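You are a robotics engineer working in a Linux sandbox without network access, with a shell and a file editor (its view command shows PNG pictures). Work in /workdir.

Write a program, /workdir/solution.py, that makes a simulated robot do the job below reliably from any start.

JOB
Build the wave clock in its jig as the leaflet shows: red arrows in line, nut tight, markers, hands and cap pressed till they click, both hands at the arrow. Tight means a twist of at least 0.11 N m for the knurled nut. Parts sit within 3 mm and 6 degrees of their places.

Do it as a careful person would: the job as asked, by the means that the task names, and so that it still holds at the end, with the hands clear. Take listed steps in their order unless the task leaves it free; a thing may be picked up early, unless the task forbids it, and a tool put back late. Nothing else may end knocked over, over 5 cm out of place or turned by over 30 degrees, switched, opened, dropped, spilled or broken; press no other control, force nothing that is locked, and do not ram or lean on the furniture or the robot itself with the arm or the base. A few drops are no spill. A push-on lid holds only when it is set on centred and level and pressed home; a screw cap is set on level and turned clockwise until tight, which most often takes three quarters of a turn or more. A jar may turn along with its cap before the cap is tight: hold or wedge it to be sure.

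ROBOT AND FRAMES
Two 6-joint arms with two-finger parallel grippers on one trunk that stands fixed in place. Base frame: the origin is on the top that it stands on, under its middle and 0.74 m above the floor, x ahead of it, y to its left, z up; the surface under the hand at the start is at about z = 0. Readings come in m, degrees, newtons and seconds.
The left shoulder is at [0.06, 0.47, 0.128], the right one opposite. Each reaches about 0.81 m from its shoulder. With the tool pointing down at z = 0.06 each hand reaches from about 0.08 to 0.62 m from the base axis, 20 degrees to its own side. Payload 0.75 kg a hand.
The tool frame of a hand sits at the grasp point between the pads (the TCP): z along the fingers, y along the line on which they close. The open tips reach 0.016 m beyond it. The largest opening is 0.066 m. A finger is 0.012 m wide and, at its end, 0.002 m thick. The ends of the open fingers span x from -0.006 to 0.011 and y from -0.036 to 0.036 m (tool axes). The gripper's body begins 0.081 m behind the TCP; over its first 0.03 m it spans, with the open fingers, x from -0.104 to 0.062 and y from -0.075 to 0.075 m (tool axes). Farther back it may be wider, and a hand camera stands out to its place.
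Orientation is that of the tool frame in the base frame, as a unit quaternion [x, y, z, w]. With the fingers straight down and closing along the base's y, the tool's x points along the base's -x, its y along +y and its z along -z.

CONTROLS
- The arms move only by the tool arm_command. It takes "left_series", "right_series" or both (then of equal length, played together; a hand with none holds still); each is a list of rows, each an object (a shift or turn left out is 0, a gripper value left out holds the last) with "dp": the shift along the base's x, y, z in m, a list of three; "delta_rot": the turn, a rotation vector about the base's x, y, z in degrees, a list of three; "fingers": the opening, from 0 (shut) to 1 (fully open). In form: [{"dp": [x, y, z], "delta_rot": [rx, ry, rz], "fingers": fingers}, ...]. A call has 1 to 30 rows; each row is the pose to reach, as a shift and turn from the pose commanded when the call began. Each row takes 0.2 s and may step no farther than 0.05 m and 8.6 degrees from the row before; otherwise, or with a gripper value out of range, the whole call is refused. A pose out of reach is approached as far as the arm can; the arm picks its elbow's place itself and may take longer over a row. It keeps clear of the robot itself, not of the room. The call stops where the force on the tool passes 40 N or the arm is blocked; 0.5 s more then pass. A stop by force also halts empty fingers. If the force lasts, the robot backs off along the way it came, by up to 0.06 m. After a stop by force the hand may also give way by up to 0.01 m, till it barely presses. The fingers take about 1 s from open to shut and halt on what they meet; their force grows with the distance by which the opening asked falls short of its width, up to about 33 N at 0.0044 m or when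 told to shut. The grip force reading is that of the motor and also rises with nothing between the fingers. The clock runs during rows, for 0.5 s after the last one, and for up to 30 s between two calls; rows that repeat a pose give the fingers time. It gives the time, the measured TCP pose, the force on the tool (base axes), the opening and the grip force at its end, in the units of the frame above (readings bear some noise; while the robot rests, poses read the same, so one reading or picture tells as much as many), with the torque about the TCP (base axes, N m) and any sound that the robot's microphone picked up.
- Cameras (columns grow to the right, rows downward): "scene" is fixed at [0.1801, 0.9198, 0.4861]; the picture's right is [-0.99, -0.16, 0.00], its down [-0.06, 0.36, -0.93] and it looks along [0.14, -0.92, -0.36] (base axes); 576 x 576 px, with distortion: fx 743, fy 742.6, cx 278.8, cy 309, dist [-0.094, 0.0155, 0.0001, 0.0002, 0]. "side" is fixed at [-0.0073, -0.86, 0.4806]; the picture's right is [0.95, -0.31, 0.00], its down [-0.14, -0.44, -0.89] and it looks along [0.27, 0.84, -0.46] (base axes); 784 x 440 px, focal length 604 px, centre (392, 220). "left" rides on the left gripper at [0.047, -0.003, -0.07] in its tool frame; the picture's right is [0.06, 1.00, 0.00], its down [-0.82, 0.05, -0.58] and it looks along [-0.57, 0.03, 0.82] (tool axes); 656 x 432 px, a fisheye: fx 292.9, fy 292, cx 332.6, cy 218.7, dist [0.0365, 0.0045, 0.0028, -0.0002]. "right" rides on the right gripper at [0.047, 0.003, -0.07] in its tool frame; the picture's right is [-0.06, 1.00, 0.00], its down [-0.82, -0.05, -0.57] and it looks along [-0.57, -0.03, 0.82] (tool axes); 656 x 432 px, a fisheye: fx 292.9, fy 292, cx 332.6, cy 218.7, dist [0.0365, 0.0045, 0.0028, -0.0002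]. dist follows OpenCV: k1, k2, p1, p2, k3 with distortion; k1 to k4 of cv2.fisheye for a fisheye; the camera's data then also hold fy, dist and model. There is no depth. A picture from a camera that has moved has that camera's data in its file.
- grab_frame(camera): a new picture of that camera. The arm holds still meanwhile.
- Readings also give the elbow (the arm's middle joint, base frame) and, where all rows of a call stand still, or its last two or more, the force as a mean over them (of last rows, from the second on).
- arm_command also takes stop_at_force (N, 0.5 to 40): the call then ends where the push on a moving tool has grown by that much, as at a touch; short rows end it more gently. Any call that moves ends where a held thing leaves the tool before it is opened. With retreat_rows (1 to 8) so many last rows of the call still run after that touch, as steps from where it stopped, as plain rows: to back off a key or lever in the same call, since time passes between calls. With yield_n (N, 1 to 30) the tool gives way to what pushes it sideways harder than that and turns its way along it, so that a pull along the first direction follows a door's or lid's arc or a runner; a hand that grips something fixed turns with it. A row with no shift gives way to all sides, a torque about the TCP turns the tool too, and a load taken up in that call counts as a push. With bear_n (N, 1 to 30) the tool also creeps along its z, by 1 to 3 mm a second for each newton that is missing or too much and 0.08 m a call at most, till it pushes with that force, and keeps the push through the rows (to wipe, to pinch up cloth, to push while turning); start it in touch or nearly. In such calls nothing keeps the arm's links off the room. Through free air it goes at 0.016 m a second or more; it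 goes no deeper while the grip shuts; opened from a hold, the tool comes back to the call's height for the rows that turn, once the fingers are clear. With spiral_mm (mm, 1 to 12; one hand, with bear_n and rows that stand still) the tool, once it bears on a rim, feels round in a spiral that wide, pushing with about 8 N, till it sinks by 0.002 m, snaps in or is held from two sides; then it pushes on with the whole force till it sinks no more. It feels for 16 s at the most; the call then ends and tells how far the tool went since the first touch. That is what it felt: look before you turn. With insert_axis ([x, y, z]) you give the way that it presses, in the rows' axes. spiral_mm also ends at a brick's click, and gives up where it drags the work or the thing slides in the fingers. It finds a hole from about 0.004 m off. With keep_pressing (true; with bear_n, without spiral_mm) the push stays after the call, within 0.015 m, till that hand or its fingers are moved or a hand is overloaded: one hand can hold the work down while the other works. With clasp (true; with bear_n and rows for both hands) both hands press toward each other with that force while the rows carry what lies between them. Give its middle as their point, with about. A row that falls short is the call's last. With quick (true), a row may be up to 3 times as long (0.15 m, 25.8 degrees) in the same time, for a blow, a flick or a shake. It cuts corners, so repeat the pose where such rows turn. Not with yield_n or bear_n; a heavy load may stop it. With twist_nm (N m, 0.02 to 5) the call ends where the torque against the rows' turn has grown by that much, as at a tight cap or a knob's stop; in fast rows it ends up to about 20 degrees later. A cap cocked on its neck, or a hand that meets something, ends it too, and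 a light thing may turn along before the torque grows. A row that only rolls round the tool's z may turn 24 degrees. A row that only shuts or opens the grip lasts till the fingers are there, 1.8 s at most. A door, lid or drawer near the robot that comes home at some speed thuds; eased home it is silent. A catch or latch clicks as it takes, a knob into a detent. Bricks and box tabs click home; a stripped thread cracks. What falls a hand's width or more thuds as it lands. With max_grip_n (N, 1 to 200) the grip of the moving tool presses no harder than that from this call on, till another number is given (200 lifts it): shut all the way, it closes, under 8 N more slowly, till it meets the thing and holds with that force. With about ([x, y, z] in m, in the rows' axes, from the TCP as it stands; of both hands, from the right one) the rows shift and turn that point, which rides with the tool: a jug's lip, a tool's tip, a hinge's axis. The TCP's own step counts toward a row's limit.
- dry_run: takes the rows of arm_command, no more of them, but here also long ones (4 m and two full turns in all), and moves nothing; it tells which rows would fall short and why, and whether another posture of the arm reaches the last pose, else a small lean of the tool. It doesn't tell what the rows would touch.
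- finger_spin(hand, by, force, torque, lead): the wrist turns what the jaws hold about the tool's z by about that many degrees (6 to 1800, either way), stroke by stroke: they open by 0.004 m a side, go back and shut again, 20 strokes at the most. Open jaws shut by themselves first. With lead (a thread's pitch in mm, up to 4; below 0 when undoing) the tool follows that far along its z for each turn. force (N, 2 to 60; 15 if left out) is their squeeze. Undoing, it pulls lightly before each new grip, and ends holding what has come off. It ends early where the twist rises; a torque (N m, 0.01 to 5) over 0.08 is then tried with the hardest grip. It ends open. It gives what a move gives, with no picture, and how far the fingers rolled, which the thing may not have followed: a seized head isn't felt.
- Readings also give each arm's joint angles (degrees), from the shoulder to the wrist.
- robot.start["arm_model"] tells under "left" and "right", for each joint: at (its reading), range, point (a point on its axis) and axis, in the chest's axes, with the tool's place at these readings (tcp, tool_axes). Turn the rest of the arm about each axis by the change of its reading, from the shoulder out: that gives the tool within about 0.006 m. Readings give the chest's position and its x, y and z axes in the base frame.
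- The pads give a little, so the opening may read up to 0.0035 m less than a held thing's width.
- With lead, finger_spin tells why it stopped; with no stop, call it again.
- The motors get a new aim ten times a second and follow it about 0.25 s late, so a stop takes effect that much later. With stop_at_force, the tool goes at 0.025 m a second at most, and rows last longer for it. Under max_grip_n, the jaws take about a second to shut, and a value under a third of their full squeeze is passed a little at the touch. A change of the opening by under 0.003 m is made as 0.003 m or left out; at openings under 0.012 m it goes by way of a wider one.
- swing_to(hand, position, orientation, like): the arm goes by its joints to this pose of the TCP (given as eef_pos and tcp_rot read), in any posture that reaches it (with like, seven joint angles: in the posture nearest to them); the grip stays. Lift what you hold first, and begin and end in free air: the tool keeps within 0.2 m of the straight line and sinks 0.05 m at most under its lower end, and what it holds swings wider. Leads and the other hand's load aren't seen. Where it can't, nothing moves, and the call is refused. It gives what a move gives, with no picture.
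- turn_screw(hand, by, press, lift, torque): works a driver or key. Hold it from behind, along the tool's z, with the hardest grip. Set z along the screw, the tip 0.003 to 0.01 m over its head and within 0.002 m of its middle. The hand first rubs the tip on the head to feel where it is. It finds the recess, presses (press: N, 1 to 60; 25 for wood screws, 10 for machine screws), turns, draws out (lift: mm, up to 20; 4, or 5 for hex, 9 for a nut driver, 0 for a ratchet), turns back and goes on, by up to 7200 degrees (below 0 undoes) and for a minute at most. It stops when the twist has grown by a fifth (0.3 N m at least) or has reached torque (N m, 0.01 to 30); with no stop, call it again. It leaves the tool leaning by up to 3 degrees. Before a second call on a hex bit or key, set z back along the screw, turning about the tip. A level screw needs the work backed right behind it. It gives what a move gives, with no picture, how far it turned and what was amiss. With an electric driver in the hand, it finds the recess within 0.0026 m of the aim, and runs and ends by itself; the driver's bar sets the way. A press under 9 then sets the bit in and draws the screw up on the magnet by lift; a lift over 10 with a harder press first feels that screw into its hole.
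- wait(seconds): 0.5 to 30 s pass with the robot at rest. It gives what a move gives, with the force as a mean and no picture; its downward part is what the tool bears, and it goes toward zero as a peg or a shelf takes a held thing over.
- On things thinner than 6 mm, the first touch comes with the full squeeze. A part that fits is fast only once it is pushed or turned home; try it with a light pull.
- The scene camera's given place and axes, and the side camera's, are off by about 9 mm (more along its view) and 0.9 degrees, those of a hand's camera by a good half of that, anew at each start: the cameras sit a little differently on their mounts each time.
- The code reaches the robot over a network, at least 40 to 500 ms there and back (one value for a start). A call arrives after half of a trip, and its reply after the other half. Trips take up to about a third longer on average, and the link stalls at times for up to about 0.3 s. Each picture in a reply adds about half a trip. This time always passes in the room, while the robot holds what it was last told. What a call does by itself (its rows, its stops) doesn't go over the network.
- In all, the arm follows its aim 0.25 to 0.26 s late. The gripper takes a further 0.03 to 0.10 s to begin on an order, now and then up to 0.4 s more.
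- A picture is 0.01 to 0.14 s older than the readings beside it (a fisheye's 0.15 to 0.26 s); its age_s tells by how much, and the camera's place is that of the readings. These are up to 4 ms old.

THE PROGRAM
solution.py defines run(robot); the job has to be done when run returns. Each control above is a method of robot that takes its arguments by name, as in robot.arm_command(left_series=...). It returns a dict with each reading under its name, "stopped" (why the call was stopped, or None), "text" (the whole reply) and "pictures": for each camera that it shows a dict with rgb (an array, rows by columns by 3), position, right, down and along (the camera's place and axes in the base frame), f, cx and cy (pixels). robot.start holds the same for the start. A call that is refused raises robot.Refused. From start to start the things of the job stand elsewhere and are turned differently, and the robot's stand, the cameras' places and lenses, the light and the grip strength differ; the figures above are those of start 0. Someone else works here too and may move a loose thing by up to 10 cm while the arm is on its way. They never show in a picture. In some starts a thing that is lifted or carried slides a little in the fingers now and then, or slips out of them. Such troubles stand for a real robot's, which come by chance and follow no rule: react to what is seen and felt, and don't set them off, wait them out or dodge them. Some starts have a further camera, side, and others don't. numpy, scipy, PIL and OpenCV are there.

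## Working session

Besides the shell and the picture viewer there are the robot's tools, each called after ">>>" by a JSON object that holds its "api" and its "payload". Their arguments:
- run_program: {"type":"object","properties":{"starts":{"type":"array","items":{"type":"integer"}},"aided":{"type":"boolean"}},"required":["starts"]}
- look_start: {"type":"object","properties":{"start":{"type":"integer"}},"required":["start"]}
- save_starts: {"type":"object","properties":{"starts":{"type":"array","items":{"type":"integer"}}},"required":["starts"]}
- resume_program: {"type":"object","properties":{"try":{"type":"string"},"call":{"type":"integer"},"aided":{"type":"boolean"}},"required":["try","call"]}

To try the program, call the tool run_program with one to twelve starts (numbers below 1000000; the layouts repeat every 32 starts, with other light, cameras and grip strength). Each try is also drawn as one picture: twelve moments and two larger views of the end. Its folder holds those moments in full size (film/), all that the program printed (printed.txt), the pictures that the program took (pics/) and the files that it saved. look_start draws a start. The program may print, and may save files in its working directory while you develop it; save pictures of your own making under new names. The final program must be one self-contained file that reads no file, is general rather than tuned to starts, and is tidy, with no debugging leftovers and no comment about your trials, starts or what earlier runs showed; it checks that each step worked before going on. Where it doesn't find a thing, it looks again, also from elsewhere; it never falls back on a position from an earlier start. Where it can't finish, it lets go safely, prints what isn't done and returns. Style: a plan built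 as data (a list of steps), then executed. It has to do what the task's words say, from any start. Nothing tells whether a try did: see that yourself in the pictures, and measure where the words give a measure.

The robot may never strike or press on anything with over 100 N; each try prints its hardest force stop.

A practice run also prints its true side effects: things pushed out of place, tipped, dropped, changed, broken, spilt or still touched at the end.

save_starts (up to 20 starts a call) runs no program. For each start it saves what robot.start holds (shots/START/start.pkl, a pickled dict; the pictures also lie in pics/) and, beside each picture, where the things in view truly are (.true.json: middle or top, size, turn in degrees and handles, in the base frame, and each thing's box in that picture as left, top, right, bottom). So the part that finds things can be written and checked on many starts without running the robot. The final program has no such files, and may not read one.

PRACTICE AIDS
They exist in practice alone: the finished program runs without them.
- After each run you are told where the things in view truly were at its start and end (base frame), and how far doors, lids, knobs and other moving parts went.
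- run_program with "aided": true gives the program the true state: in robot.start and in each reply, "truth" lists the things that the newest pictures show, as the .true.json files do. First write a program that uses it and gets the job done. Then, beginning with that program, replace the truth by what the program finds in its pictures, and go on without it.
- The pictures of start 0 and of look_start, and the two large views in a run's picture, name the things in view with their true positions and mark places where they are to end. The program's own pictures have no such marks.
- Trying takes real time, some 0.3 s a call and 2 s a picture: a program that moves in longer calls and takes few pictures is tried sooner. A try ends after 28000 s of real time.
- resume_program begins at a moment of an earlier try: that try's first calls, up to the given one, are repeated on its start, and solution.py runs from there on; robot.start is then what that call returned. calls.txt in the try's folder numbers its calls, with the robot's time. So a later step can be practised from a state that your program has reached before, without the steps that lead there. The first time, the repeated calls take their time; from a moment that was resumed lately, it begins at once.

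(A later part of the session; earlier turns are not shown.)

```bash
cd /workdir; cat src/f_parts.py src/g_room.py src/h_bench.py
```

```text
# ---------------------------------------------------------------- the parts' shapes

def prism(corners, low, high):
    return np.array([[x, y, z] for z in (low, high) for x, y in corners], float) * MM


def drum(diameter, low, high):
    return prism(heading(np.arange(0, 360, 12.0))[:, :2] * diameter / 2, low, high)


@dataclass(eq=False)
class Kind:
    """A sort of part. Its frame has the origin in the middle of the face it rests on when fitted, and z up its axis.

    Its shape is a list of convex solids, of which those from the number in_front on show against the earlier ones.
    """
    name: str
    tone: str
    width: float
    height: float
    solids: list
    peg: float = 0.0
    in_front: int = 0

    def middle(self, pose):
        return pose([0, 0, self.height / 2])

    def resting(self, place, R):
        """The pose, with these axes, in which it rests on a surface with its middle over the place."""
        offset = R @ [0, 0, self.height / 2]
        return Pose([*(place - offset)[:2], place[2] - (np.vstack(self.solids) @ R[2]).min()], R)


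def round_part(name, tone, width, height, *more, peg=0.0, bevel=0.0):
    body = np.vstack([drum(width, bevel, height - bevel), drum(width - 2 * bevel, 0, height)]) if bevel else drum(width, 0, height)
    return Kind(name, tone, width * MM, height * MM, [body, *more], peg * MM)


def blade(length, widest, half_width):
    return prism([(0, -2.8), (widest, -half_width), (length, 0), (widest, half_width), (0, 2.8)], 0.5, 1.5)


BODY = np.vstack([corner + 2.5 * heading(90 * k - np.arange(0, 91, 30.0))[:, :2] for k, corner in enumerate(rectangle(51, 51))])
SHAFT = Kind('shaft', 'gold', 0.008, 0.0545, [drum(8, 16, 32), drum(5, 32, 41.5), drum(3, 41.5, 49.5), drum(1.6, 49.5, 54.5)])
MOVEMENT = Kind('clock movement', 'black', 0.056, 0.016, [np.vstack([prism(BODY, 2, 14), prism(0.96 * BODY, 0.3, 15.7)]), prism([(28, -10), (50, -10), (50, 10), (28, 10)], 1, 2), *SHAFT.solids], in_front=2)
RUBBER = round_part('rubber washer', 'black', 24, 3)
BRASS = round_part('brass washer', 'gold', 20, 2)
NUT = round_part('knurled nut', 'steel', 19.5, 6)
LARGE = round_part('large marker', 'gold', 17.5, 10, np.vstack([drum(7.4, -5, 0), drum(5.4, -6, 0)]), peg=6, bevel=0.5)
SMALL = round_part('small marker', 'black', 13.2, 10, np.vstack([drum(5.8, -5, 0), drum(4, -6, 0)]), peg=6, bevel=0.6)
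HOUR = round_part('hour hand', 'black', 13.9, 8, blade(56.5, 36.5, 6.7))
MINUTE = round_part('minute hand', 'black', 13.9, 8, blade(85, 55, 4.6))
CAP = round_part('red cap', 'red', 12, 8)
KIT = {MOVEMENT: 1, MINUTE: 1, HOUR: 1, RUBBER: 1, BRASS: 1, NUT: 1, CAP: 1, LARGE: 4, SMALL: 8}
HANDS = (HOUR, MINUTE)
POINTED = (MOVEMENT, *HANDS)
PUSH_FITS = (LARGE, SMALL, HOUR, MINUTE, CAP)


def silhouette(kind, pose, camera, spacing=2.0):
    """Points (in the part's frame) along the outline of its convex solids, their pixels, outward normals and solids."""
    hulls, found = [], []
    for number, solid in enumerate(kind.solids):
        pixels = camera.project(pose(solid))
        order = cv2.convexHull(pixels.astype(np.float32), returnPoints=False)[:, 0]
        ring = np.r_[order, order[0]]
        sides = np.diff(pixels[ring], axis=0)
        normals = unit(sides[:, ::-1] * [1, -1])
        normals *= np.sign((normals * (pixels[order] - pixels.mean(0))).sum())
        hulls.append((normals, (normals * pixels[order]).sum(1)))
        way = np.r_[0, np.cumsum(norm(sides))]
        at = (np.arange(int(np.clip(way[-1] / spacing, 8, 160))) + 0.5)
        at *= way[-1] / len(at)
        points = np.column_stack([np.interp(at, way, solid[ring, k]) for k in range(3)])
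        found.append((points, normals[np.searchsorted(way, at) - 1], np.full(len(at), number)))
    points, normals, owner = map(np.concatenate, zip(*found))
    pixels, keep = camera.project(pose(points)), np.ones(len(points), bool)
    for number, (outward, limit) in enumerate(hulls):
        keep &= (owner == number) | ((owner >= kind.in_front) & (number < kind.in_front)) | (((pixels + 1.5 * normals) @ outward.T - limit).max(1) > 0.5)
    return points[keep], pixels[keep], normals[keep], owner[keep]


@dataclass
class Fit:
    """A part's pose as pictures show it, with the share and the number of its visible outline's points that agree."""
    pose: Pose
    support: float
    count: int


def part_edges(kind, pose, picture, camera, reach):
    points, pixels, normals, owner = silhouette(kind, pose, camera)
    shown = sample(picture.layer('clear'), pixels + 2 * normals) > 0.99
    points, pixels, normals, owner = points[shown], pixels[shown], normals[shown], owner[shown]
    dark = (kind.tone == 'black') & ((kind is not MOVEMENT) | (owner == 0))
    offset, good = np.zeros(len(points)), np.zeros(len(points), bool)
    if dark.any():
        offset[dark], rise = strongest_rise(picture.layer('shade' if reach > 2.5 else 'light'), pixels[dark], normals[dark], reach)
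        good[dark] = rise > (0.012 if reach > 2.5 else 0.003)
    if not dark.all():
        offset[~dark], rise = strongest_rise(picture.layer('tint'), pixels[~dark], normals[~dark], reach)
        good[~dark] = rise > 0.008
    return Edges(points[good], (pixels + normals * offset[:, None])[good], normals[good], len(points), max(0.5, reach / 3))


def fit_pose(edges_of, start, sigma, views, reach):
    """Fits a thing's edges to (picture, camera) views. sigma: how far (mm, degrees) it may be from the start pose."""
    x, sigma = np.zeros(6), np.asarray(sigma, float)
    for narrowing in (1, 0.7, 0.45, 0.25, 0, 0):
        pose = start.turned(x[3:]).shifted(x[:3] * MM)
        found = [(camera, edges_of(pose, picture, camera, np.clip(narrowing * reach * camera.focal[0] / norm(camera.p - pose.p), 1.8, 25))) for picture, camera in views]
        for _ in range(3):
            pose, A, b, agree = start.turned(x[3:]).shifted(x[:3] * MM), np.diag(sigma ** -2.0), -x / sigma ** 2, 0
            for camera, edges in found:
                world = pose(edges.points)
                slope = camera.slope(world, edges.normals)
                J = np.c_[slope * MM, np.radians(np.cross(world - pose.p, slope))]
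                miss = ((camera.project(world) - edges.pixels) * edges.normals).sum(1)
                weight = 0.3 / (edges.scatter ** 2 + miss ** 2)
                A, b, agree = A + J.T @ (J * weight[:, None]), b - J.T @ (weight * miss), agree + (np.abs(miss) < 0.9).sum()
            x = x + np.linalg.solve(A, b)
    sought = sum(edges.sought for _, edges in found)
    return Fit(start.turned(x[3:]).shifted(x[:3] * MM), agree / max(sought, 1), int(agree))


def fit_part(kind, start, sigma, views, reach=0.004):
    return fit_pose(partial(part_edges, kind), start, sigma, views, reach)


def best_fit(kind, starts, sigma, views, reach=0.004):
    return max((fit_part(kind, start, sigma, views, reach) for start in starts), key=lambda fit: fit.count * fit.support)


def fit_shape(shape, start, sigma, views, reach=0.004):
    return fit_pose(partial(shape_edges, shape), start, sigma, views, reach)


# ---------------------------------------------------------------- keeping clear

class Solid:
    """A box or a drum, given by the pose of its foot's middle and its size."""

    def __init__(self, foot, length, breadth, height):
        self.foot, self.round = foot, breadth is None
        self.half = np.array([length, breadth or length, height]) / 2

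    def distance(self, points):
        v = np.abs((points - self.foot.p) @ self.foot.R - Z * self.half)
        if self.round:
            v = np.c_[np.hypot(v[:, 0], v[:, 1]), 0 * v[:, 0], v[:, 2]]
        v = v - self.half
        return norm(np.maximum(v, 0)) + np.minimum(v.max(1), 0)


def pillar(foot, diameter, height):
    return Solid(Pose(foot), diameter, None, height)


def lattice(low, high, spacing):
    """Points on the edges and faces of a box given in millimetres."""
    ticks = [np.linspace(a, b, int(np.ceil((b - a) / spacing)) + 1) for a, b in zip(low, high)]
    points = np.stack(np.meshgrid(*ticks), -1).reshape(-1, 3)
    return points[((points == low) | (points == high)).any(1)]


# Cross-sections of a finger in millimetres: z, then its x range and its y range from the pad's plane.
FINGER_SECTIONS = np.array([[-78, -28, 38, 7, 30], [-58, -28, 38, 7, 30], [-38, -21, 26, 4, 25], [-10.4, -10.8, 13.8, 0, 13.2], [15.6, -1.4, 8.6, 0, 2]])
FINGER_SKIN = np.vstack([lattice([x0, y0, z], [x1, y1, z], 4 + (16 - z) / 5) for z in (15.6, 12, 8, 3, -3, -10, -18, -27, -38, -50, -64)
                         for x0, x1, y0, y1 in [[np.interp(z, FINGER_SECTIONS[:, 0], column) for column in FINGER_SECTIONS.T[1:]]]])
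HAND_SKIN = MM * np.vstack([lattice([-20, -75, -105], [30, 75, -78], 18), lattice([-115, -22, -145], [-20, 22, -93], 24), lattice([30, -18, -98], [62, 18, -72], 18)])
TRUNK_FOOT = pillar([0, 0, 0], 0.106, 0.045)
TRUNK = [pillar([0, 0, 0.045], 0.09, 0.025), Solid(Pose([0, 0, 0], turn(-Y * 8)), 0.075, None, 0.9)]
PEDESTALS = [pillar(SHOULDER[side] * [1, 1, 0], diameter, height) for side in SIDES for diameter, height in ((0.21, 0.03), (0.16, 0.16))]


def hand_points(opening):
    return np.vstack([finger_points(FINGER_SKIN, opening, 1), finger_points(FINGER_SKIN, opening, -1), HAND_SKIN])


def limb_balls(cal, side, q):
    """Centres and radii of balls that cover an arm from above its shoulder to its hand."""
    tool, points, _ = forward(side, q + cal.zeros(side), cal.base(side))
    stretches = ((points[1], points[2], np.linspace(0.6, 1, 4)), (points[2], points[3], np.linspace(0.1, 1, 9)), (points[3], tool.p, np.linspace(0.15, 0.4, 3)))
    centres = np.vstack([a + np.outer(parts, b - a) for a, b, parts in stretches])
    return centres, np.full(len(centres), 0.042)


def gap(solids, points, radii=0.0):
    """The least distance from points, or balls, to the solids."""
    middle = points.mean(0)
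    reach, least = norm(points - middle).max() + np.max(radii), 1.0
    for distance, solid in sorted(((solid.distance(middle[None])[0], solid) for solid in solids), key=lambda pair: pair[0]):
        if distance - reach < least:
            least = min(least, (solid.distance(points) - radii).min())
    return least


# ---------------------------------------------------------------- the workplace

TABLE = Solid(Pose([0.3, 0, -0.1]), 3, 3, 0.1)
STAND_SIZE = 0.15
REST = {side: Pose([0.27, SHOULDER[side][1] * 0.95, 0.22], DOWN) for side in SIDES}
CRUISING_HEIGHTS = (0.065, 0.085, 0.105, 0.13, 0.18)
# Ways of looking at a place: the tool's pitch, roll and yaw.
VIEWS = [(-22, 0, 0), (10, 70, -20), (5, -70, 20), (25, 0, 35), (-10, 100, 40), (20, -20, -40), (-10, -100, -30), (-35, 0, 30), (35, 0, 0), (0, 150, 0), (-40, 0, -30)]
WIDE_VIEWS = [(-8, 0, 0), (0, 80, 0), (0, -80, 0)] + VIEWS
CLOSE_VIEWS = [(-12, 0, -15), (20, 0, 30), (22, 0, -35)] + VIEWS
SHAPES = {'dial': dial_shape, 'jig': jig_shape, **{name: partial(board_shape, name) for name in BOARDS}}
# Where each landmark is looked for: by which arm, and within which ranges of x and y.
HAUNTS = {'dial': ('left', (0.03, 0.52), (0.12, 0.52)), 'jig': ('left', (0.12, 0.48), (-0.11, 0.22)),
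          'tray': ('right', (0.25, 0.6), (-0.42, -0.02)), 'rack': ('right', (0.08, 0.44), (-0.38, -0.02))}


@dataclass(eq=False)
class Part:
    """A part on the bench or in the clock."""
    kind: Kind
    pose: Pose
    fitted: bool = False

    @property
    def middle(self):
        return self.kind.middle(self.pose)

    def solids(self):
        """Its body, then what stands out from it."""
        if self.kind is MOVEMENT:
            return [Solid(self.pose, 0.056, 0.056, 0.016), Solid(self.pose, 0.008, None, 0.032), Solid(self.pose, 0.005, None, 0.0415),
                    Solid(self.pose, 0.003, None, 0.0545), Solid(self.pose @ level([0.039, 0, 0]), 0.022, 0.018, 0.002)]
        solids = [Solid(self.pose, self.kind.width, None, self.kind.height)]
        if self.kind in HANDS:
            length, breadth = self.kind.solids[1].max(0)[:2]
            solids += [Solid(self.pose @ level([length / 2 + 0.008, 0, 0]), length - 0.016, 2 * breadth, 0.0015), Solid(self.pose @ level([0.008, 0, 0]), 0.016, 0.008, 0.0015)]
        return solids


class Bench:
    """What is known of the workplace, and how the arms get about in it."""

    def __init__(self, robot):
        self.cal, self.clicks = Calibration(), []
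        self.arms = {side: Arm(robot, side, self.cal, self.clicks) for side in SIDES}
        self.left, self.right = self.arms.values()
        self.left.other, self.right.other = self.right, self.left
        self.places, self.parts, self.stand = {'table': Pose()}, [], None

    def tall_solids(self):
        foot, length = (self.places['leaflet'], LEAFLET_LENGTH + 0.04) if 'leaflet' in self.places else (level([0.48, 0.04, 0]), 0.66)
        return TRUNK + PEDESTALS + [Solid(foot @ Pose(X * 0.005, turn(Y * 30)), 0.02, length, 0.31)]

    def surfaces(self, without=()):
        """The flat-topped things on which a part can lie."""
        solids = [Solid(self.places[name], *size) for name, size in BOARDS.items() if name in self.places]
        if 'jig' in self.places:
            jig = self.places['jig']
            solids += [Solid(jig, 2 * JIG_RADIUS, None, JIG_FLOOR), Solid(jig @ level([0.12, 0, 0]), 0.06, 2 * TAB_HALF, JIG_FLOOR),
                       Solid(jig @ level([0.008, 0, 0]), 0.096, 0.08, POCKET_FLOOR)]
        if 'dial' in self.places and 'dial' not in without:
            solids.append(pillar(self.places['dial'].p * [1, 1, 0], 2 * DIAL_RADIUS, self.places['dial'].p[2]))
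        return solids + [self.stand] * bool(self.stand)

    def solids(self, without=()):
        """All the low things that a hand could run into, the table included."""
        solids = [TABLE, TRUNK_FOOT] + self.surfaces(without) + [solid for part in self.parts if part not in without for solid in part.solids()]
        if 'jig' in self.places:
            jig = self.places['jig']
            solids += [Solid(jig, 2 * POCKET_OUTER, 2 * POCKET_OUTER, POCKET_TOP)] + [pillar(jig(post), 0.012, POST_TOP) for post in POSTS]
        if 'tray' in self.places:
            solids += [Solid(self.places['tray'] @ level(foot), length, breadth, BAR_TOP) for foot, length, breadth in BARS]
        return solids

    def headroom(self, arm, pose):
        """How far an arm with its tool at this pose stays from the tall things and from itself; negative if it cannot get there."""
        q = arm.joints(pose)
        if not in_range(q):
            return -1.0
        hand, tall = pose(hand_points(0.04)[::3]), self.tall_solids()
        centres, radii = limb_balls(self.cal, arm.side, q)
        upper_arm = np.vstack([SHOULDER[arm.side] + np.outer([0, 0.5], centres[0] - SHOULDER[arm.side]), centres[:3]])
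        return min(gap(tall, hand), gap(tall + [TABLE], centres[3:], radii[3:]), norm(hand[:, None] - upper_arm).min() - 0.045)

    def route(self, arm, goal):
        """Waypoints up, across as low as is safe, and down to the goal; None if there are none."""
        start, shoulder, solids = arm.pose, SHOULDER[arm.side], self.solids()
        least = min(0.015, self.headroom(arm, goal) - 0.003, max(self.headroom(arm, start), 0) - 0.003)
        skin = np.vstack([hand_points(arm.width)[::2], hand_points(FULL_OPENING)[::2] if arm.load is None else arm.load.points()])
        for detour, height in itertools.product((None, 0.34, 0.26), CRUISING_HEIGHTS):
            across = [pose.shifted(Z * max(0, height - pose.p[2])) for pose in (start, goal)]
            first, last = map(arm.joints, across)
            if first is None or last is None:
                continue
            if detour:
                middle = self.cal.tool(arm.side, (first + last) / 2)
                outward = heading(np.clip(bearing(middle.p - shoulder) * SENSE[arm.side], -70, 65) * SENSE[arm.side])
                across.insert(1, Pose(shoulder * [1, 1, 0] + detour * outward + Z * max(pose.p[2] for pose in across), middle.R))
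            ways = [arm.way(a, b, 0.025) for a, b in zip(across, across[1:])]
            if None in ways or not in_range(last) or not arm.reaches(goal):
                continue
            poses = sum(ways, across[:1])
            if all(gap(solids, pose(skin)) > 0.019 for pose in poses) and all(self.headroom(arm, pose) > least for pose in poses[2::2]):
                stops = across + [goal]
                return [b for a, b in zip([start] + stops, stops) if norm(b.p - a.p) > 0.002 or norm(turn_of(b.R @ a.R.T)) > 1] or [goal]
        return None

    def travel(self, arm, goal, alone=True, **options):
        """Takes an arm to the goal by a clear route, after sending the other arm out of the way."""
        other = arm.other
        if alone and abs(other.pose.p[1] - goal.p[1]) < 0.45 and norm(other.pose.p - REST[other.side].p) > 0.03:
            self.travel(other, REST[other.side], alone=False)
        stops = self.route(arm, goal)
        if stops is None:
            raise Setback(f'the {arm.side} arm has no clear way to {goal.p.round(3)}')
        arm.go(*stops, **options)

    def viewpoints(self, arm, target, distance, views=VIEWS):
        """Tool poses, clear of everything, from which an arm's camera sees the target."""
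        for farther, (pitch, roll, yaw) in itertools.product((1, 1.35), views):
            pose = arm.view_of(target, distance * farther, pitch, roll, yaw)
            if self.headroom(arm, pose) > 0.025 and gap(self.solids(), pose(hand_points(FULL_OPENING))) > 0.02 and self.route(arm, pose):
                yield pose

    def looks(self, arm, target, distance, count, views=VIEWS, apart=0):
        """Pictures of the target from one viewpoint after the other, their lines of sight at least apart degrees from each other."""
        sights = []
        for pose in self.viewpoints(arm, target, distance, views):
            sight = pose(MOUNT[arm.side].p) - target
            if all(angle_between(sight, other) >= apart for other in sights):
                sights.append(sight)
                self.travel(arm, pose, opening=FULL_OPENING if arm.load is None else None, rest=STILL)
                yield arm.look()
            if len(sights) == count:
                return

    def view(self, picture):
        return picture, self.cal.camera(picture)

    def learn_fingers(self):
        """Places each camera against its hand's fingers."""
        for arm in self.arms.values():
            self.travel(arm, REST[arm.side].turned(Y * 15).shifted(X * 0.05), alone=False, opening=FULL_OPENING)
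            for opening in (0.018, FULL_OPENING):
                arm.fingers(opening, 5)
                self.cal.absorb(arm.look(), ['fingers'])

    def find_landmark(self, name):
        """Looks about until a landmark's edges are found; gives its pose and the picture."""
        def allowed(cells):
            x, y = cells[..., 0], cells[..., 1]
            taken = [norm(cells - pose.p) < 0.09 for other, pose in self.places.items() if other in HAUNTS and other != name]
            return (x > xs[0]) & (x < xs[1]) & (y > ys[0]) & (y < ys[1]) & ~np.any(taken, axis=0)

        side, xs, ys = HAUNTS[name]
        for picture in self.looks(self.arms[side], np.array([min(np.mean(xs), 0.36), np.mean(ys), 0.02]), 0.35, 6, WIDE_VIEWS):
            pose, score = spot_landmark(self.cal, [picture], name, allowed)
            if score < 0.45:
                continue
            if name not in BOARDS:
                plain = partial(dial_shape, hours=(), centre=False) if name == 'dial' else partial(jig_shape, turned=False)
                pose = fit_shape(plain, pose, (20, 20, 0.01, 0.01, 0.01, 0.01), [self.view(picture)], 0.02).pose
                yaw = spot_arrow(self.cal, [picture], pose.p + Z * JIG_FLOOR * (name == 'jig'), 0.07 if name == 'dial' else 0.13)
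                if yaw is None:
                    continue
                pose = level(pose.p, yaw)
            fit = fit_shape(SHAPES[name], pose, (15, 15, 8, 2, 2, 5), [self.view(picture)], 0.015 if name in BOARDS else 0.008)
            if fit.support > 0.4 and fit.count > 35:
                return level([*fit.pose.p[:2], pose.p[2]], fit.pose.yaw), picture
        raise Setback(f'the {name} was not found')

    def absorb(self, pictures, names=None, reach=None):
        for picture in pictures:
            self.cal.absorb(picture, names or list(self.cal.homes), reach)
            self.places.update({name: self.cal.landmark(name) for name in self.cal.homes})
            picture.forget()

    def add_landmark(self, name):
        if name in self.cal.homes:
            return
        pose, picture = self.find_landmark(name)
        self.cal.add_landmark(name, SHAPES[name], pose)
        self.absorb([picture], [name], 14)

    def tour(self, arm, target, count, names=None):
        """Calibrates an arm on pictures of the landmarks from several sides."""
        self.absorb(self.looks(arm, target, 0.2, count), names)

    def scenes(self):
        return [picture for picture in self.cal.pictures if 'fingers' not in picture.sightings]

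    def find_leaflet(self):
        """The leaflet's foot is the first pale edge beyond the jig."""
        pose, score = spot_landmark(self.cal, self.scenes(), 'leaflet', lambda cells: cells[..., 0] > self.places['jig'].p[0] + JIG_RADIUS)
        if score > 0.5:
            self.places['leaflet'] = pose

    def calibrate_left(self):
        """Finds the dial and the jig, and calibrates the left arm on them."""
        self.add_landmark('dial')
        self.tour(self.left, self.places['dial'].p, 5)
        self.add_landmark('jig')
        self.find_leaflet()
        self.tour(self.left, self.places['jig'].p + Z * 0.02, 6)
        self.find_leaflet()

    def calibrate_right(self):
        """Finds the tray and the rack, and calibrates the right arm on them and on the jig."""
        self.add_landmark('tray')
        self.add_landmark('rack')
        self.tour(self.right, (self.places['rack'].p + self.places['tray'].p) / 2, 5, list(BOARDS))
        self.tour(self.right, self.places['rack'].p, 2)
        self.tour(self.right, self.places['jig'].p + Z * 0.02, 5)
        self.absorb(self.scenes())
        self.find_leaflet()
        self.stand = pillar(self.places['dial'].p * [1, 1, 0], STAND_SIZE, STAND_HEIGHT)
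```

```bash
cd /workdir; cat src/i_stock.py; cat dev/tr.py
```

```text
# ---------------------------------------------------------------- finding the parts

CELL = 0.002
GONE, PLAUSIBLE, SURE = 0.33, 0.5, 0.66
BENCH_AREA = ((-0.05, 0.7), (-0.6, 0.56))
TRAY_SLOTS = {RUBBER: (-0.09, -0.025, 0), BRASS: (-0.03, -0.025, 0), NUT: (0.03, -0.025, 0), MINUTE: (-0.1, 0.025, 0), HOUR: (0.025, 0.025, 0)}
# Places that the survey looks at, and by which arm; those of the second round only if something is still missing.
SURVEY = [[('right', 0.1, -0.03), ('right', 0.06, -0.2), ('right', 0.2, -0.36), ('right', 0.38, -0.38), ('right', 0.56, -0.3), ('right', 0.4, -0.08), ('left', 0.14, 0.08)],
          [('left', 0.3, 0.05), ('left', 0.44, 0.2), ('left', 0.3, 0.36), ('left', 0.08, 0.2), ('right', 0.25, -0.15), ('right', 0.44, -0.2), ('right', 0.4, -0.5)]]


def likeness(kind, pose, views):
    """How much more of a part's colour the views show inside its outline than around it."""
    scores = []
    for picture, camera in views:
        hulls = [cv2.convexHull(camera.project(pose(solid)).astype(np.float32))[:, 0] for solid in kind.solids[:1 if kind is MOVEMENT else None]]
        corner = np.vstack(hulls).min(0).round() - 10
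        width, height = np.minimum(np.vstack(hulls).max(0) - corner + 10, 700).astype(int)
        inside = np.zeros((height, width), np.uint8)
        for hull in hulls:
            cv2.fillConvexPoly(inside, ((hull - corner) * 16).round().astype(np.int32), 1, cv2.LINE_8, 4)
        away = cv2.distanceTransform(1 - inside, cv2.DIST_L2, 3)
        pixels = np.dstack(np.meshgrid(np.arange(width), np.arange(height))) + corner
        tone, clear = sample(picture.layer(kind.tone), pixels), sample(picture.layer('clear'), pixels) > 0.99
        inner, ring = clear & (inside > 0), clear & (away > 1.2) & (away < 5)
        if inner.sum() > 20 and ring.sum() > 20:
            scores.append(tone[inner].mean() - tone[ring].mean())
    return float(np.mean(scores)) if scores else 0.0


def footprint(kind, yaw):
    """A filter that answers to a part's shape, seen from above, in a map of its colour."""
    solids = kind.solids[:2 if kind in HANDS else 1]
    reach = int(max(norm(solid[:, :2]).max() for solid in solids) / CELL) + 6
    inside = np.zeros((2 * reach + 1,) * 2, np.uint8)
    for solid in solids:
        cv2.fillConvexPoly(inside, cv2.convexHull(((level([0, 0, 0], yaw)(solid)[:, 1::-1] / CELL + reach) * 16).astype(np.int32)), 1, cv2.LINE_8, 4)
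    away = cv2.distanceTransform(1 - inside, cv2.DIST_L2, 3)
    ring = (away > 1.5) & (away < 4)
    return (inside / inside.sum() - ring / ring.sum()).astype(np.float32)


def attitudes_at_rest(kind, yaw):
    """The ways in which a part can lie."""
    if kind is MOVEMENT:
        return [turn(Z * (yaw + k)) for k in (0, 90, 180, 270)]
    if kind in POINTED:
        return [turn(Z * yaw), turn(Z * yaw) @ turn(X * 180) @ turn(Y * -np.degrees(0.0065 / kind.solids[1][:, 0].max()))]
    tilts = {LARGE: (44, 90), SMALL: (53, 90), CAP: (90,), NUT: (90,)}.get(kind, ())
    return [np.eye(3)] + [turn(X * 180)] * bool(kind.peg) + [turn(Z * k) @ turn(Y * tilt) for tilt in tilts for k in range(0, 360 if kind.peg else 180, 45)]


def overlap(a, b):
    return min(solid.distance(second.middle[None])[0] - second.kind.width / 4 for first, second in ((a, b), (b, a)) for solid in first.solids()) < 0


class Stock(Bench):
    """The bench with its loose parts."""

    def loose(self, kind=None):
        return [part for part in self.parts if not part.fitted and kind in (None, part.kind)]

    def missing(self, kind):
        return KIT[kind] - sum(part.kind is kind for part in self.parts) - sum(bool(arm.load) and arm.load.part.kind is kind for arm in self.arms.values())

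    def floor(self, points):
        """The height of the surface, parts aside, under each point."""
        flat = np.reshape(points, (-1, 3)) * [1, 1, 0] + Z * 0.003
        return np.max([(top.distance(flat) < 0) * 2 * top.half[2] for top in self.surfaces()], axis=0).reshape(np.shape(points)[:-1])

    def on_board(self, name, point):
        return bool(Solid(self.places[name], *BOARDS[name]).distance(point[None] * [1, 1, 0] + Z * 0.003)[0] < 0)

    def best_views(self, pictures, point, count=3):
        """The nearest views of a point that differ in direction."""
        chosen = []
        for picture, camera in sorted(map(self.view, pictures), key=lambda view: norm(view[1].p - point)):
            around = camera.project(point + 0.008 * heading(np.arange(0, 360, 90.0)))
            sight = unit(camera.p - point)
            if sample(picture.layer('clear'), around).min() > 0.99 and sight[2] > 0.45 and all(angle_between(sight, c.p - point) > 10 for _, c in chosen):
                chosen.append((picture, camera))
        return chosen[:count]

    def examine(self, kind, place, yaw, pictures, known=None):
        """How well, from 0 to 1, a part of this kind explains the pictures of a place, and in what pose; no pose if they do not show the place."""
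        def tried(start, favour):
            fit = fit_part(kind, start, (4, 4, 0.15, 0.3, 0.3, 15 if kind in POINTED or 10 < start.tilt < 170 else 0.01), views, 0.005)
            return (fit.support + likeness(kind, fit.pose, views)) / 2 + favour + 0.03 * (start.tilt < 10), fit.pose

        place = np.array([*place[:2], self.floor(place)])
        views = self.best_views(pictures, place + Z * 0.008)
        if not views:
            return 0.0, None
        holes = list(self.places['rack'](RACK_HOLES)) + [self.places['dial'](dial_hole(hour)) for hour in HOURS if 'dial' in self.places]
        likely = [Pose(hole) for hole in holes if kind.peg and norm((hole - place)[:2]) < 0.006]
        likely += [level([*place[:2], BAR_TOP], yaw)] * (not kind.peg and self.on_board('tray', place))
        results = [tried(start, 0.1 * bool(kind.peg)) for start in likely] + ([tried(known, 0)] if known else [])
        if max((score for score, _ in results), default=0) < 0.8:
            starts = [kind.resting(place, R) for R in attitudes_at_rest(kind, yaw)]
            results += [tried(start, 0) for start in starts[:2] + sorted(starts[2:], key=lambda start: -likeness(kind, start, views))[:5]]
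        return max(results, key=lambda result: result[0])

    def tone_maps(self, pictures, cells):
        """For each colour, the share of the pictures that show it just above each cell."""
        cells = cells + Z * (self.floor(cells) + 0.006)[..., None]
        count = np.zeros(cells.shape[:2], np.float32)
        totals = {tone: count.copy() for tone in {'bench'} | {kind.tone for kind in KIT}}
        for picture, camera in map(self.view, pictures):
            pixels, sight = camera.project(cells), camera.p - cells
            weight = sample(picture.layer('clear'), pixels) * (sight[..., 2] > 0.55 * norm(sight)) * (norm(sight) < 0.45)
            count += weight
            for tone, total in totals.items():
                total += weight * sample(picture.layer(tone), pixels)
        return {tone: total / np.maximum(count, 1) for tone, total in totals.items()}

    def open_ground(self, cells, bench):
        """Which cells are on the table, but neither under the robot, the leaflet or a known part, nor on a red arrow."""
        flat, floor, table = cells.reshape(-1, 3), self.floor(cells).ravel(), np.zeros(bench.shape, np.uint8)
        ground = np.argwhere((bench > 0.5) | (floor.reshape(bench.shape) > 0))[:, ::-1].astype(np.int32)
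        if len(ground):
            cv2.fillConvexPoly(table, cv2.convexHull(ground), 1)
        arrows = [pillar(self.places[name](X * radius) * [1, 1, 0], 0.01, 1) for name, radius in (('jig', 0.13), ('dial', 0.07)) if name in self.places]
        free = np.min([solid.distance(flat) for solid in [TRUNK_FOOT] + PEDESTALS + arrows], axis=0) > 0.008
        if 'leaflet' in self.places:
            x, y, _ = self.places['leaflet'].inverse()(flat).T
            free &= (x < -0.005) | (np.abs(y) > LEAFLET_LENGTH / 2 + 0.02)
        for solid in (solid for part in self.parts for solid in part.solids()):
            near = norm(flat[:, :2] - solid.foot.p[:2]) < 2 * norm(solid.half) + 0.01
            free[near] &= np.min([solid.distance(flat[near] + Z * (floor[near, None] + z)) for z in (0.002, 0.009)], axis=0) > 0.003
        return free.reshape(bench.shape) & ndimage.binary_erosion(table, iterations=8)

    def candidates(self, kind, cells, tones, allowed):
        """Places, each with a yaw, at which a part of this kind may be: its slot in the tray, then where its colour and shape show best."""
        if kind in TRAY_SLOTS:
            slot = self.places['tray'] @ level(TRAY_SLOTS[kind])
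            if np.any(allowed & (norm(cells - slot.p) < CELL)):
                yield slot.p, slot.yaw
        yaws = range(0, 90, 10) if kind is MOVEMENT else range(0, 360, 6) if kind in POINTED else [0]
        answers = np.array([cv2.filter2D(tones, -1, footprint(kind, yaw), borderType=cv2.BORDER_REPLICATE) for yaw in yaws])
        peaks = answers.max(0) * allowed
        while peaks.max() > 0.22:
            at = np.unravel_index(peaks.argmax(), peaks.shape)
            peaks *= norm(cells - cells[at]) > 0.9 * kind.width
            yield cells[at], yaws[answers[:, at[0], at[1]].argmax()]

    def enter(self, part):
        if self.missing(part.kind) and not any(overlap(part, other) for other in self.parts):
            self.parts.append(part)

    def take_stock(self, pictures, centre=(0.3, 0.0), radius=0.7):
        """Brings the list of loose parts within a radius of a centre up to date with the pictures."""
        for part in self.loose():
            if norm(part.middle[:2] - centre[:2]) < radius:
                score, pose = self.examine(part.kind, part.middle, part.pose.yaw, pictures, part.pose)
                part.pose = pose or part.pose
                if pose and score < GONE:
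                    self.parts.remove(part)
        xs, ys = (np.arange(max(c - radius - 0.03, low), min(c + radius + 0.03, high), CELL) for c, (low, high) in zip(centre, BENCH_AREA))
        cells = np.stack(np.meshgrid(xs, ys, [0], indexing='ij'), -1)[:, :, 0]
        maps, doubtful = self.tone_maps(pictures, cells), []
        for kind in filter(self.missing, KIT):
            allowed = self.open_ground(cells, maps['bench']) & (norm(cells[..., :2] - centre[:2]) < radius)
            for place, yaw in itertools.islice(self.candidates(kind, cells, maps[kind.tone], allowed), self.missing(kind) + 7):
                score, pose = self.examine(kind, place, yaw, pictures)
                if score > SURE:
                    self.enter(Part(kind, pose))
                elif score > PLAUSIBLE:
                    doubtful.append((score, Part(kind, pose)))
                if not self.missing(kind):
                    break
        for _, part in sorted(doubtful, key=lambda pair: -pair[0]):
            self.enter(part)
        for picture in pictures:
            picture.forget()

    def survey(self, kinds, pictures=()):
        """Looks over the bench until all parts of these kinds are known."""
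        for places in SURVEY:
            pictures = [*pictures, *(picture for side, x, y in places for picture in self.looks(self.arms[side], np.array([x, y, 0]), 0.28, 2, WIDE_VIEWS))]
            self.take_stock(pictures)
            if not any(map(self.missing, kinds)):
                return
# practice harness: tracing, checkpoints
import sys,time,pickle,os,traceback,inspect as _i
import lib
from lib import *
from hx import Rec,mm,note
import dv
np.set_printoptions(precision=3,suppress=True,linewidth=190)
PEEK=False; LOG=None; FITS=[]; RB=None; JOB=None
def log(*a): print(f'#{RB.n if RB else 0}',*a,file=LOG,flush=True)
def ps(p): return f'{mm(p.p)} yaw{p.yaw:.1f} tilt{p.tilt:.1f}'
def caller():
    f=sys._getframe(2)
    while f.f_code.co_name.startswith('<') or f.f_code.co_name in('tried','best_fit'): f=f.f_back
    return f.f_code.co_name
def install():
    fp,fs,look,nt=lib.fit_part,lib.fit_shape,Arm.look,Arm.note
    def keep(who,what,start,f,views):
        FITS.append((RB.n,who,what,f,[(p.call,p.side,c,p.width) for p,c in views]))
        log('  fit',who,getattr(what,'name',None) or getattr(what,'func',what).__name__,'d',mm(f.pose.p-start.p),turn_of(f.pose.R@start.R.T).round(1),'sup %.2f/%d'%(f.support,f.count),'->',ps(f.pose) if who!='measure_load' else mm(f.pose.p))
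    def fit_part(kind,start,sigma,views,reach=0.004):
        f=fp(kind,start,sigma,views,reach); who=caller()
        if who not in('examine','see','take','measure_load'): keep(who,kind,start,f,views)
        return f
    bf=lib.best_fit
    def best_fit(kind,starts,sigma,views,reach=0.004):
        f=bf(kind,starts,sigma,views,reach); who=caller()
        if who=='see': FITS.append((RB.n,who,kind,f,[(p.call,p.side,c,p.width) for p,c in views]))
        else: keep(who,kind,starts[0],f,views)
        return f
    lib.best_fit=best_fit
    def fit_shape(shape,start,sigma,views,reach=0.004):
        f=fs(shape,start,sigma,views,reach); keep(caller(),shape,start,f,views); return f
    lib.fit_part,lib.fit_shape=fit_part,fit_shape
    def look2(s): p=look(s); p.call=RB.n; return p
    Arm.look=look2
    def note2(s,reply,adrift=False):
        r=nt(s,reply,adrift); t=note(reply)
        if t or reply['stopped']: log('  NOTE',s.side,reply['stopped'],t,'at',mm(s.pose.p),'w',s.width)
        return r
    Arm.note=note2
    ex=Stock.examine
    def examine(s,k,pl,y,P,known=None):
        r=ex(s,k,pl,y,P,known)
        if r[1] and (r[0]>0.45 or known):
            FITS.append((RB.n,'examine',k,Fit(r[1],r[0],0),[(p.call,p.side,c,p.width) for p,c in s.best_views(P,k.middle(r[1]))]))
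            if len(P)<3: log('  examine',k.name,'%.2f'%r[0],ps(r[1]),'d',known and mm(r[1].p-known.p))
        return r
    Stock.examine=examine
    def wrapm(cls,name,fmt):
        m=getattr(cls,name)
        def w(s,*a,**k):
            t=time.process_time(); r=m(s,*a,**k); log(' ',name,fmt(s,r,*a,**k),'cpu%.1f'%(time.process_time()-t)); return r
        setattr(cls,name,w)
    def fm(s,r,part,base,goals,final=True,taken_as=None):
        if not r: return f'{part.kind.name} {ps(part.pose)} {base} NONE'
        arm,tool,l=r; g=s.places[base]@l.goal@l.held.inverse()
        return f'{part.kind.name} {ps(part.pose)} {arm.side}{" BALL" if taken_as else ""} gripyaw {(l.held.R[:,0].round(2)).tolist() if part.kind in HANDS else ""} lean {180-tool.tilt:.0f}/{180-g.tilt:.0f} depth {1000*(TIP-l.held(Z*part.kind.height/2)[2]):.1f} to {base} {ps(s.places[base]@l.goal)} q {arm.joints(tool).round()} {arm.joints(g).round()}'
    wrapm(Handler,'plan_move',fm)
    wrapm(Handler,'take',lambda s,r,arm,tool,l:f'w {arm.width}')
    wrapm(Handler,'press',lambda s,r,*a,**k:f'height {r*1000:.1f}')
    wrapm(Stock,'survey',lambda s,r,*a:str({k.name:s.missing(k) for k in KIT if s.missing(k)}))
    wrapm(Job,'plan_dial_move',lambda s,r:f'turn {r[2]} dial {ps(s.places["dial"])} q {s.left.joints(r[0]).round()} {s.left.joints(s.dial_over_seat(r[1],.011)).round()}')
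    def miss(tag,arm):
        if JOB and arm.load and arm.load.part.kind is not DIAL:
            t=JOB.aim(arm); log('   ',tag,mm(arm.pose.p-t.p),turn_of(arm.pose.R@t.R.T).round(1),'F',arm.force,'w',arm.width)
            if PEEK and arm.load.part.kind in HANDS:
                h=arm.load.held; JOB.measure_load(arm,arm.look()); log('    peek',tag,ps(arm.pose@arm.load.held)); arm.load.held=h
        else: log('   ',tag,'at',mm(arm.pose(PINCH)),'F',arm.force)
    pu,sd,fo,ru=Arm.push,Arm.send,Arm.follow,Job.rub
    def push(s,goal,forces,at): pu(s,goal,forces,at); miss('push%d'%forces[-1],s)
    def send(s,c,opening=None,**o):
        sd(s,c,opening,**o)
        if 'bear_n' in o: miss('spiral',s)
    def follow(s,*a,**k):
        r=fo(s,*a,**k); who=sys._getframe(1).f_code.co_name
        if who in('feel_for_seat','rub'): miss('peck' if who!='rub' else 'rub',s)
        return r
    Arm.push,Arm.send,Arm.follow=push,send,follow
    wrapm(Job,'see',lambda s,r,k,seat,*a:f'{k.name} d {mm(r.pose.p-seat.p)} {ps(r.pose)} sup {r.support:.2f}/{r.count} dial {ps(s.places["dial"])} jig yaw {s.places["jig"].yaw:.1f}')
    wrapm(Job,'nut_holds',lambda s,r,arm:f'{r} {arm.twist}')
    Job.recover=(lambda m:lambda s:(log('RECOVER'),m(s)))(Job.recover)
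    lib.print=lambda *a:(log('PRINT',*a),print(f'#{RB.n}',*a))
    lg=Handler.let_go
    def let_go(s,arm,*a):
        if arm.load: log('  let_go',ps(arm.pose@arm.load.held),'miss',mm(arm.pose.p-s.aim(arm).p))
        return lg(s,arm,*a)
    Handler.let_go=let_go
def save(job,name):
    pics=job.cal.pictures; job.cal.pictures=[] if name!=2 else pics
    for p in pics: p.forget()
    for a in job.arms.values(): a.robot=None; a.reply={k:v for k,v in a.reply.items() if k!='pictures'}
    pickle.dump((RB.n,job),open(f'ck_{name}.pkl','wb')); job.cal.pictures=pics
    for a in job.arms.values(): a.robot=RB
def begin(robot,ck=None):
    global LOG,RB,JOB
    LOG=open('log.txt','w'); install()
    if ck:
        n,job=pickle.load(open(ck,'rb')); RB=Rec(robot,n)
        for a in job.arms.values(): a.robot=RB; a.read(robot.start); a.clicks=job.clicks
    else: RB=Rec(robot); job=Job(RB)
    JOB=job; return job
def end(job): job.cal.pictures=[]; pickle.dump((FITS,job.cal),open('fits.pkl','wb'))
def drive(robot,ck=None,only=range(99),hook=None):
    job=begin(robot,ck)
    try:
        if hook: hook(job)
        for k,(name,action) in enumerate(job.plan()):
            if k not in only: continue
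            log('STEP',k,name); n=RB.n
            if not job.attempt(action): print('gave up at',k,name); break
            if RB.n>n: save(job,k); log('DONE',k,'clock',max(job.right.reply['clock'],job.left.reply['clock']))
        else: print('all done, call',RB.n)
        job.stand_down()
    except Exception: print(traceback.format_exc()[-900:])
    finally: end(job)
```

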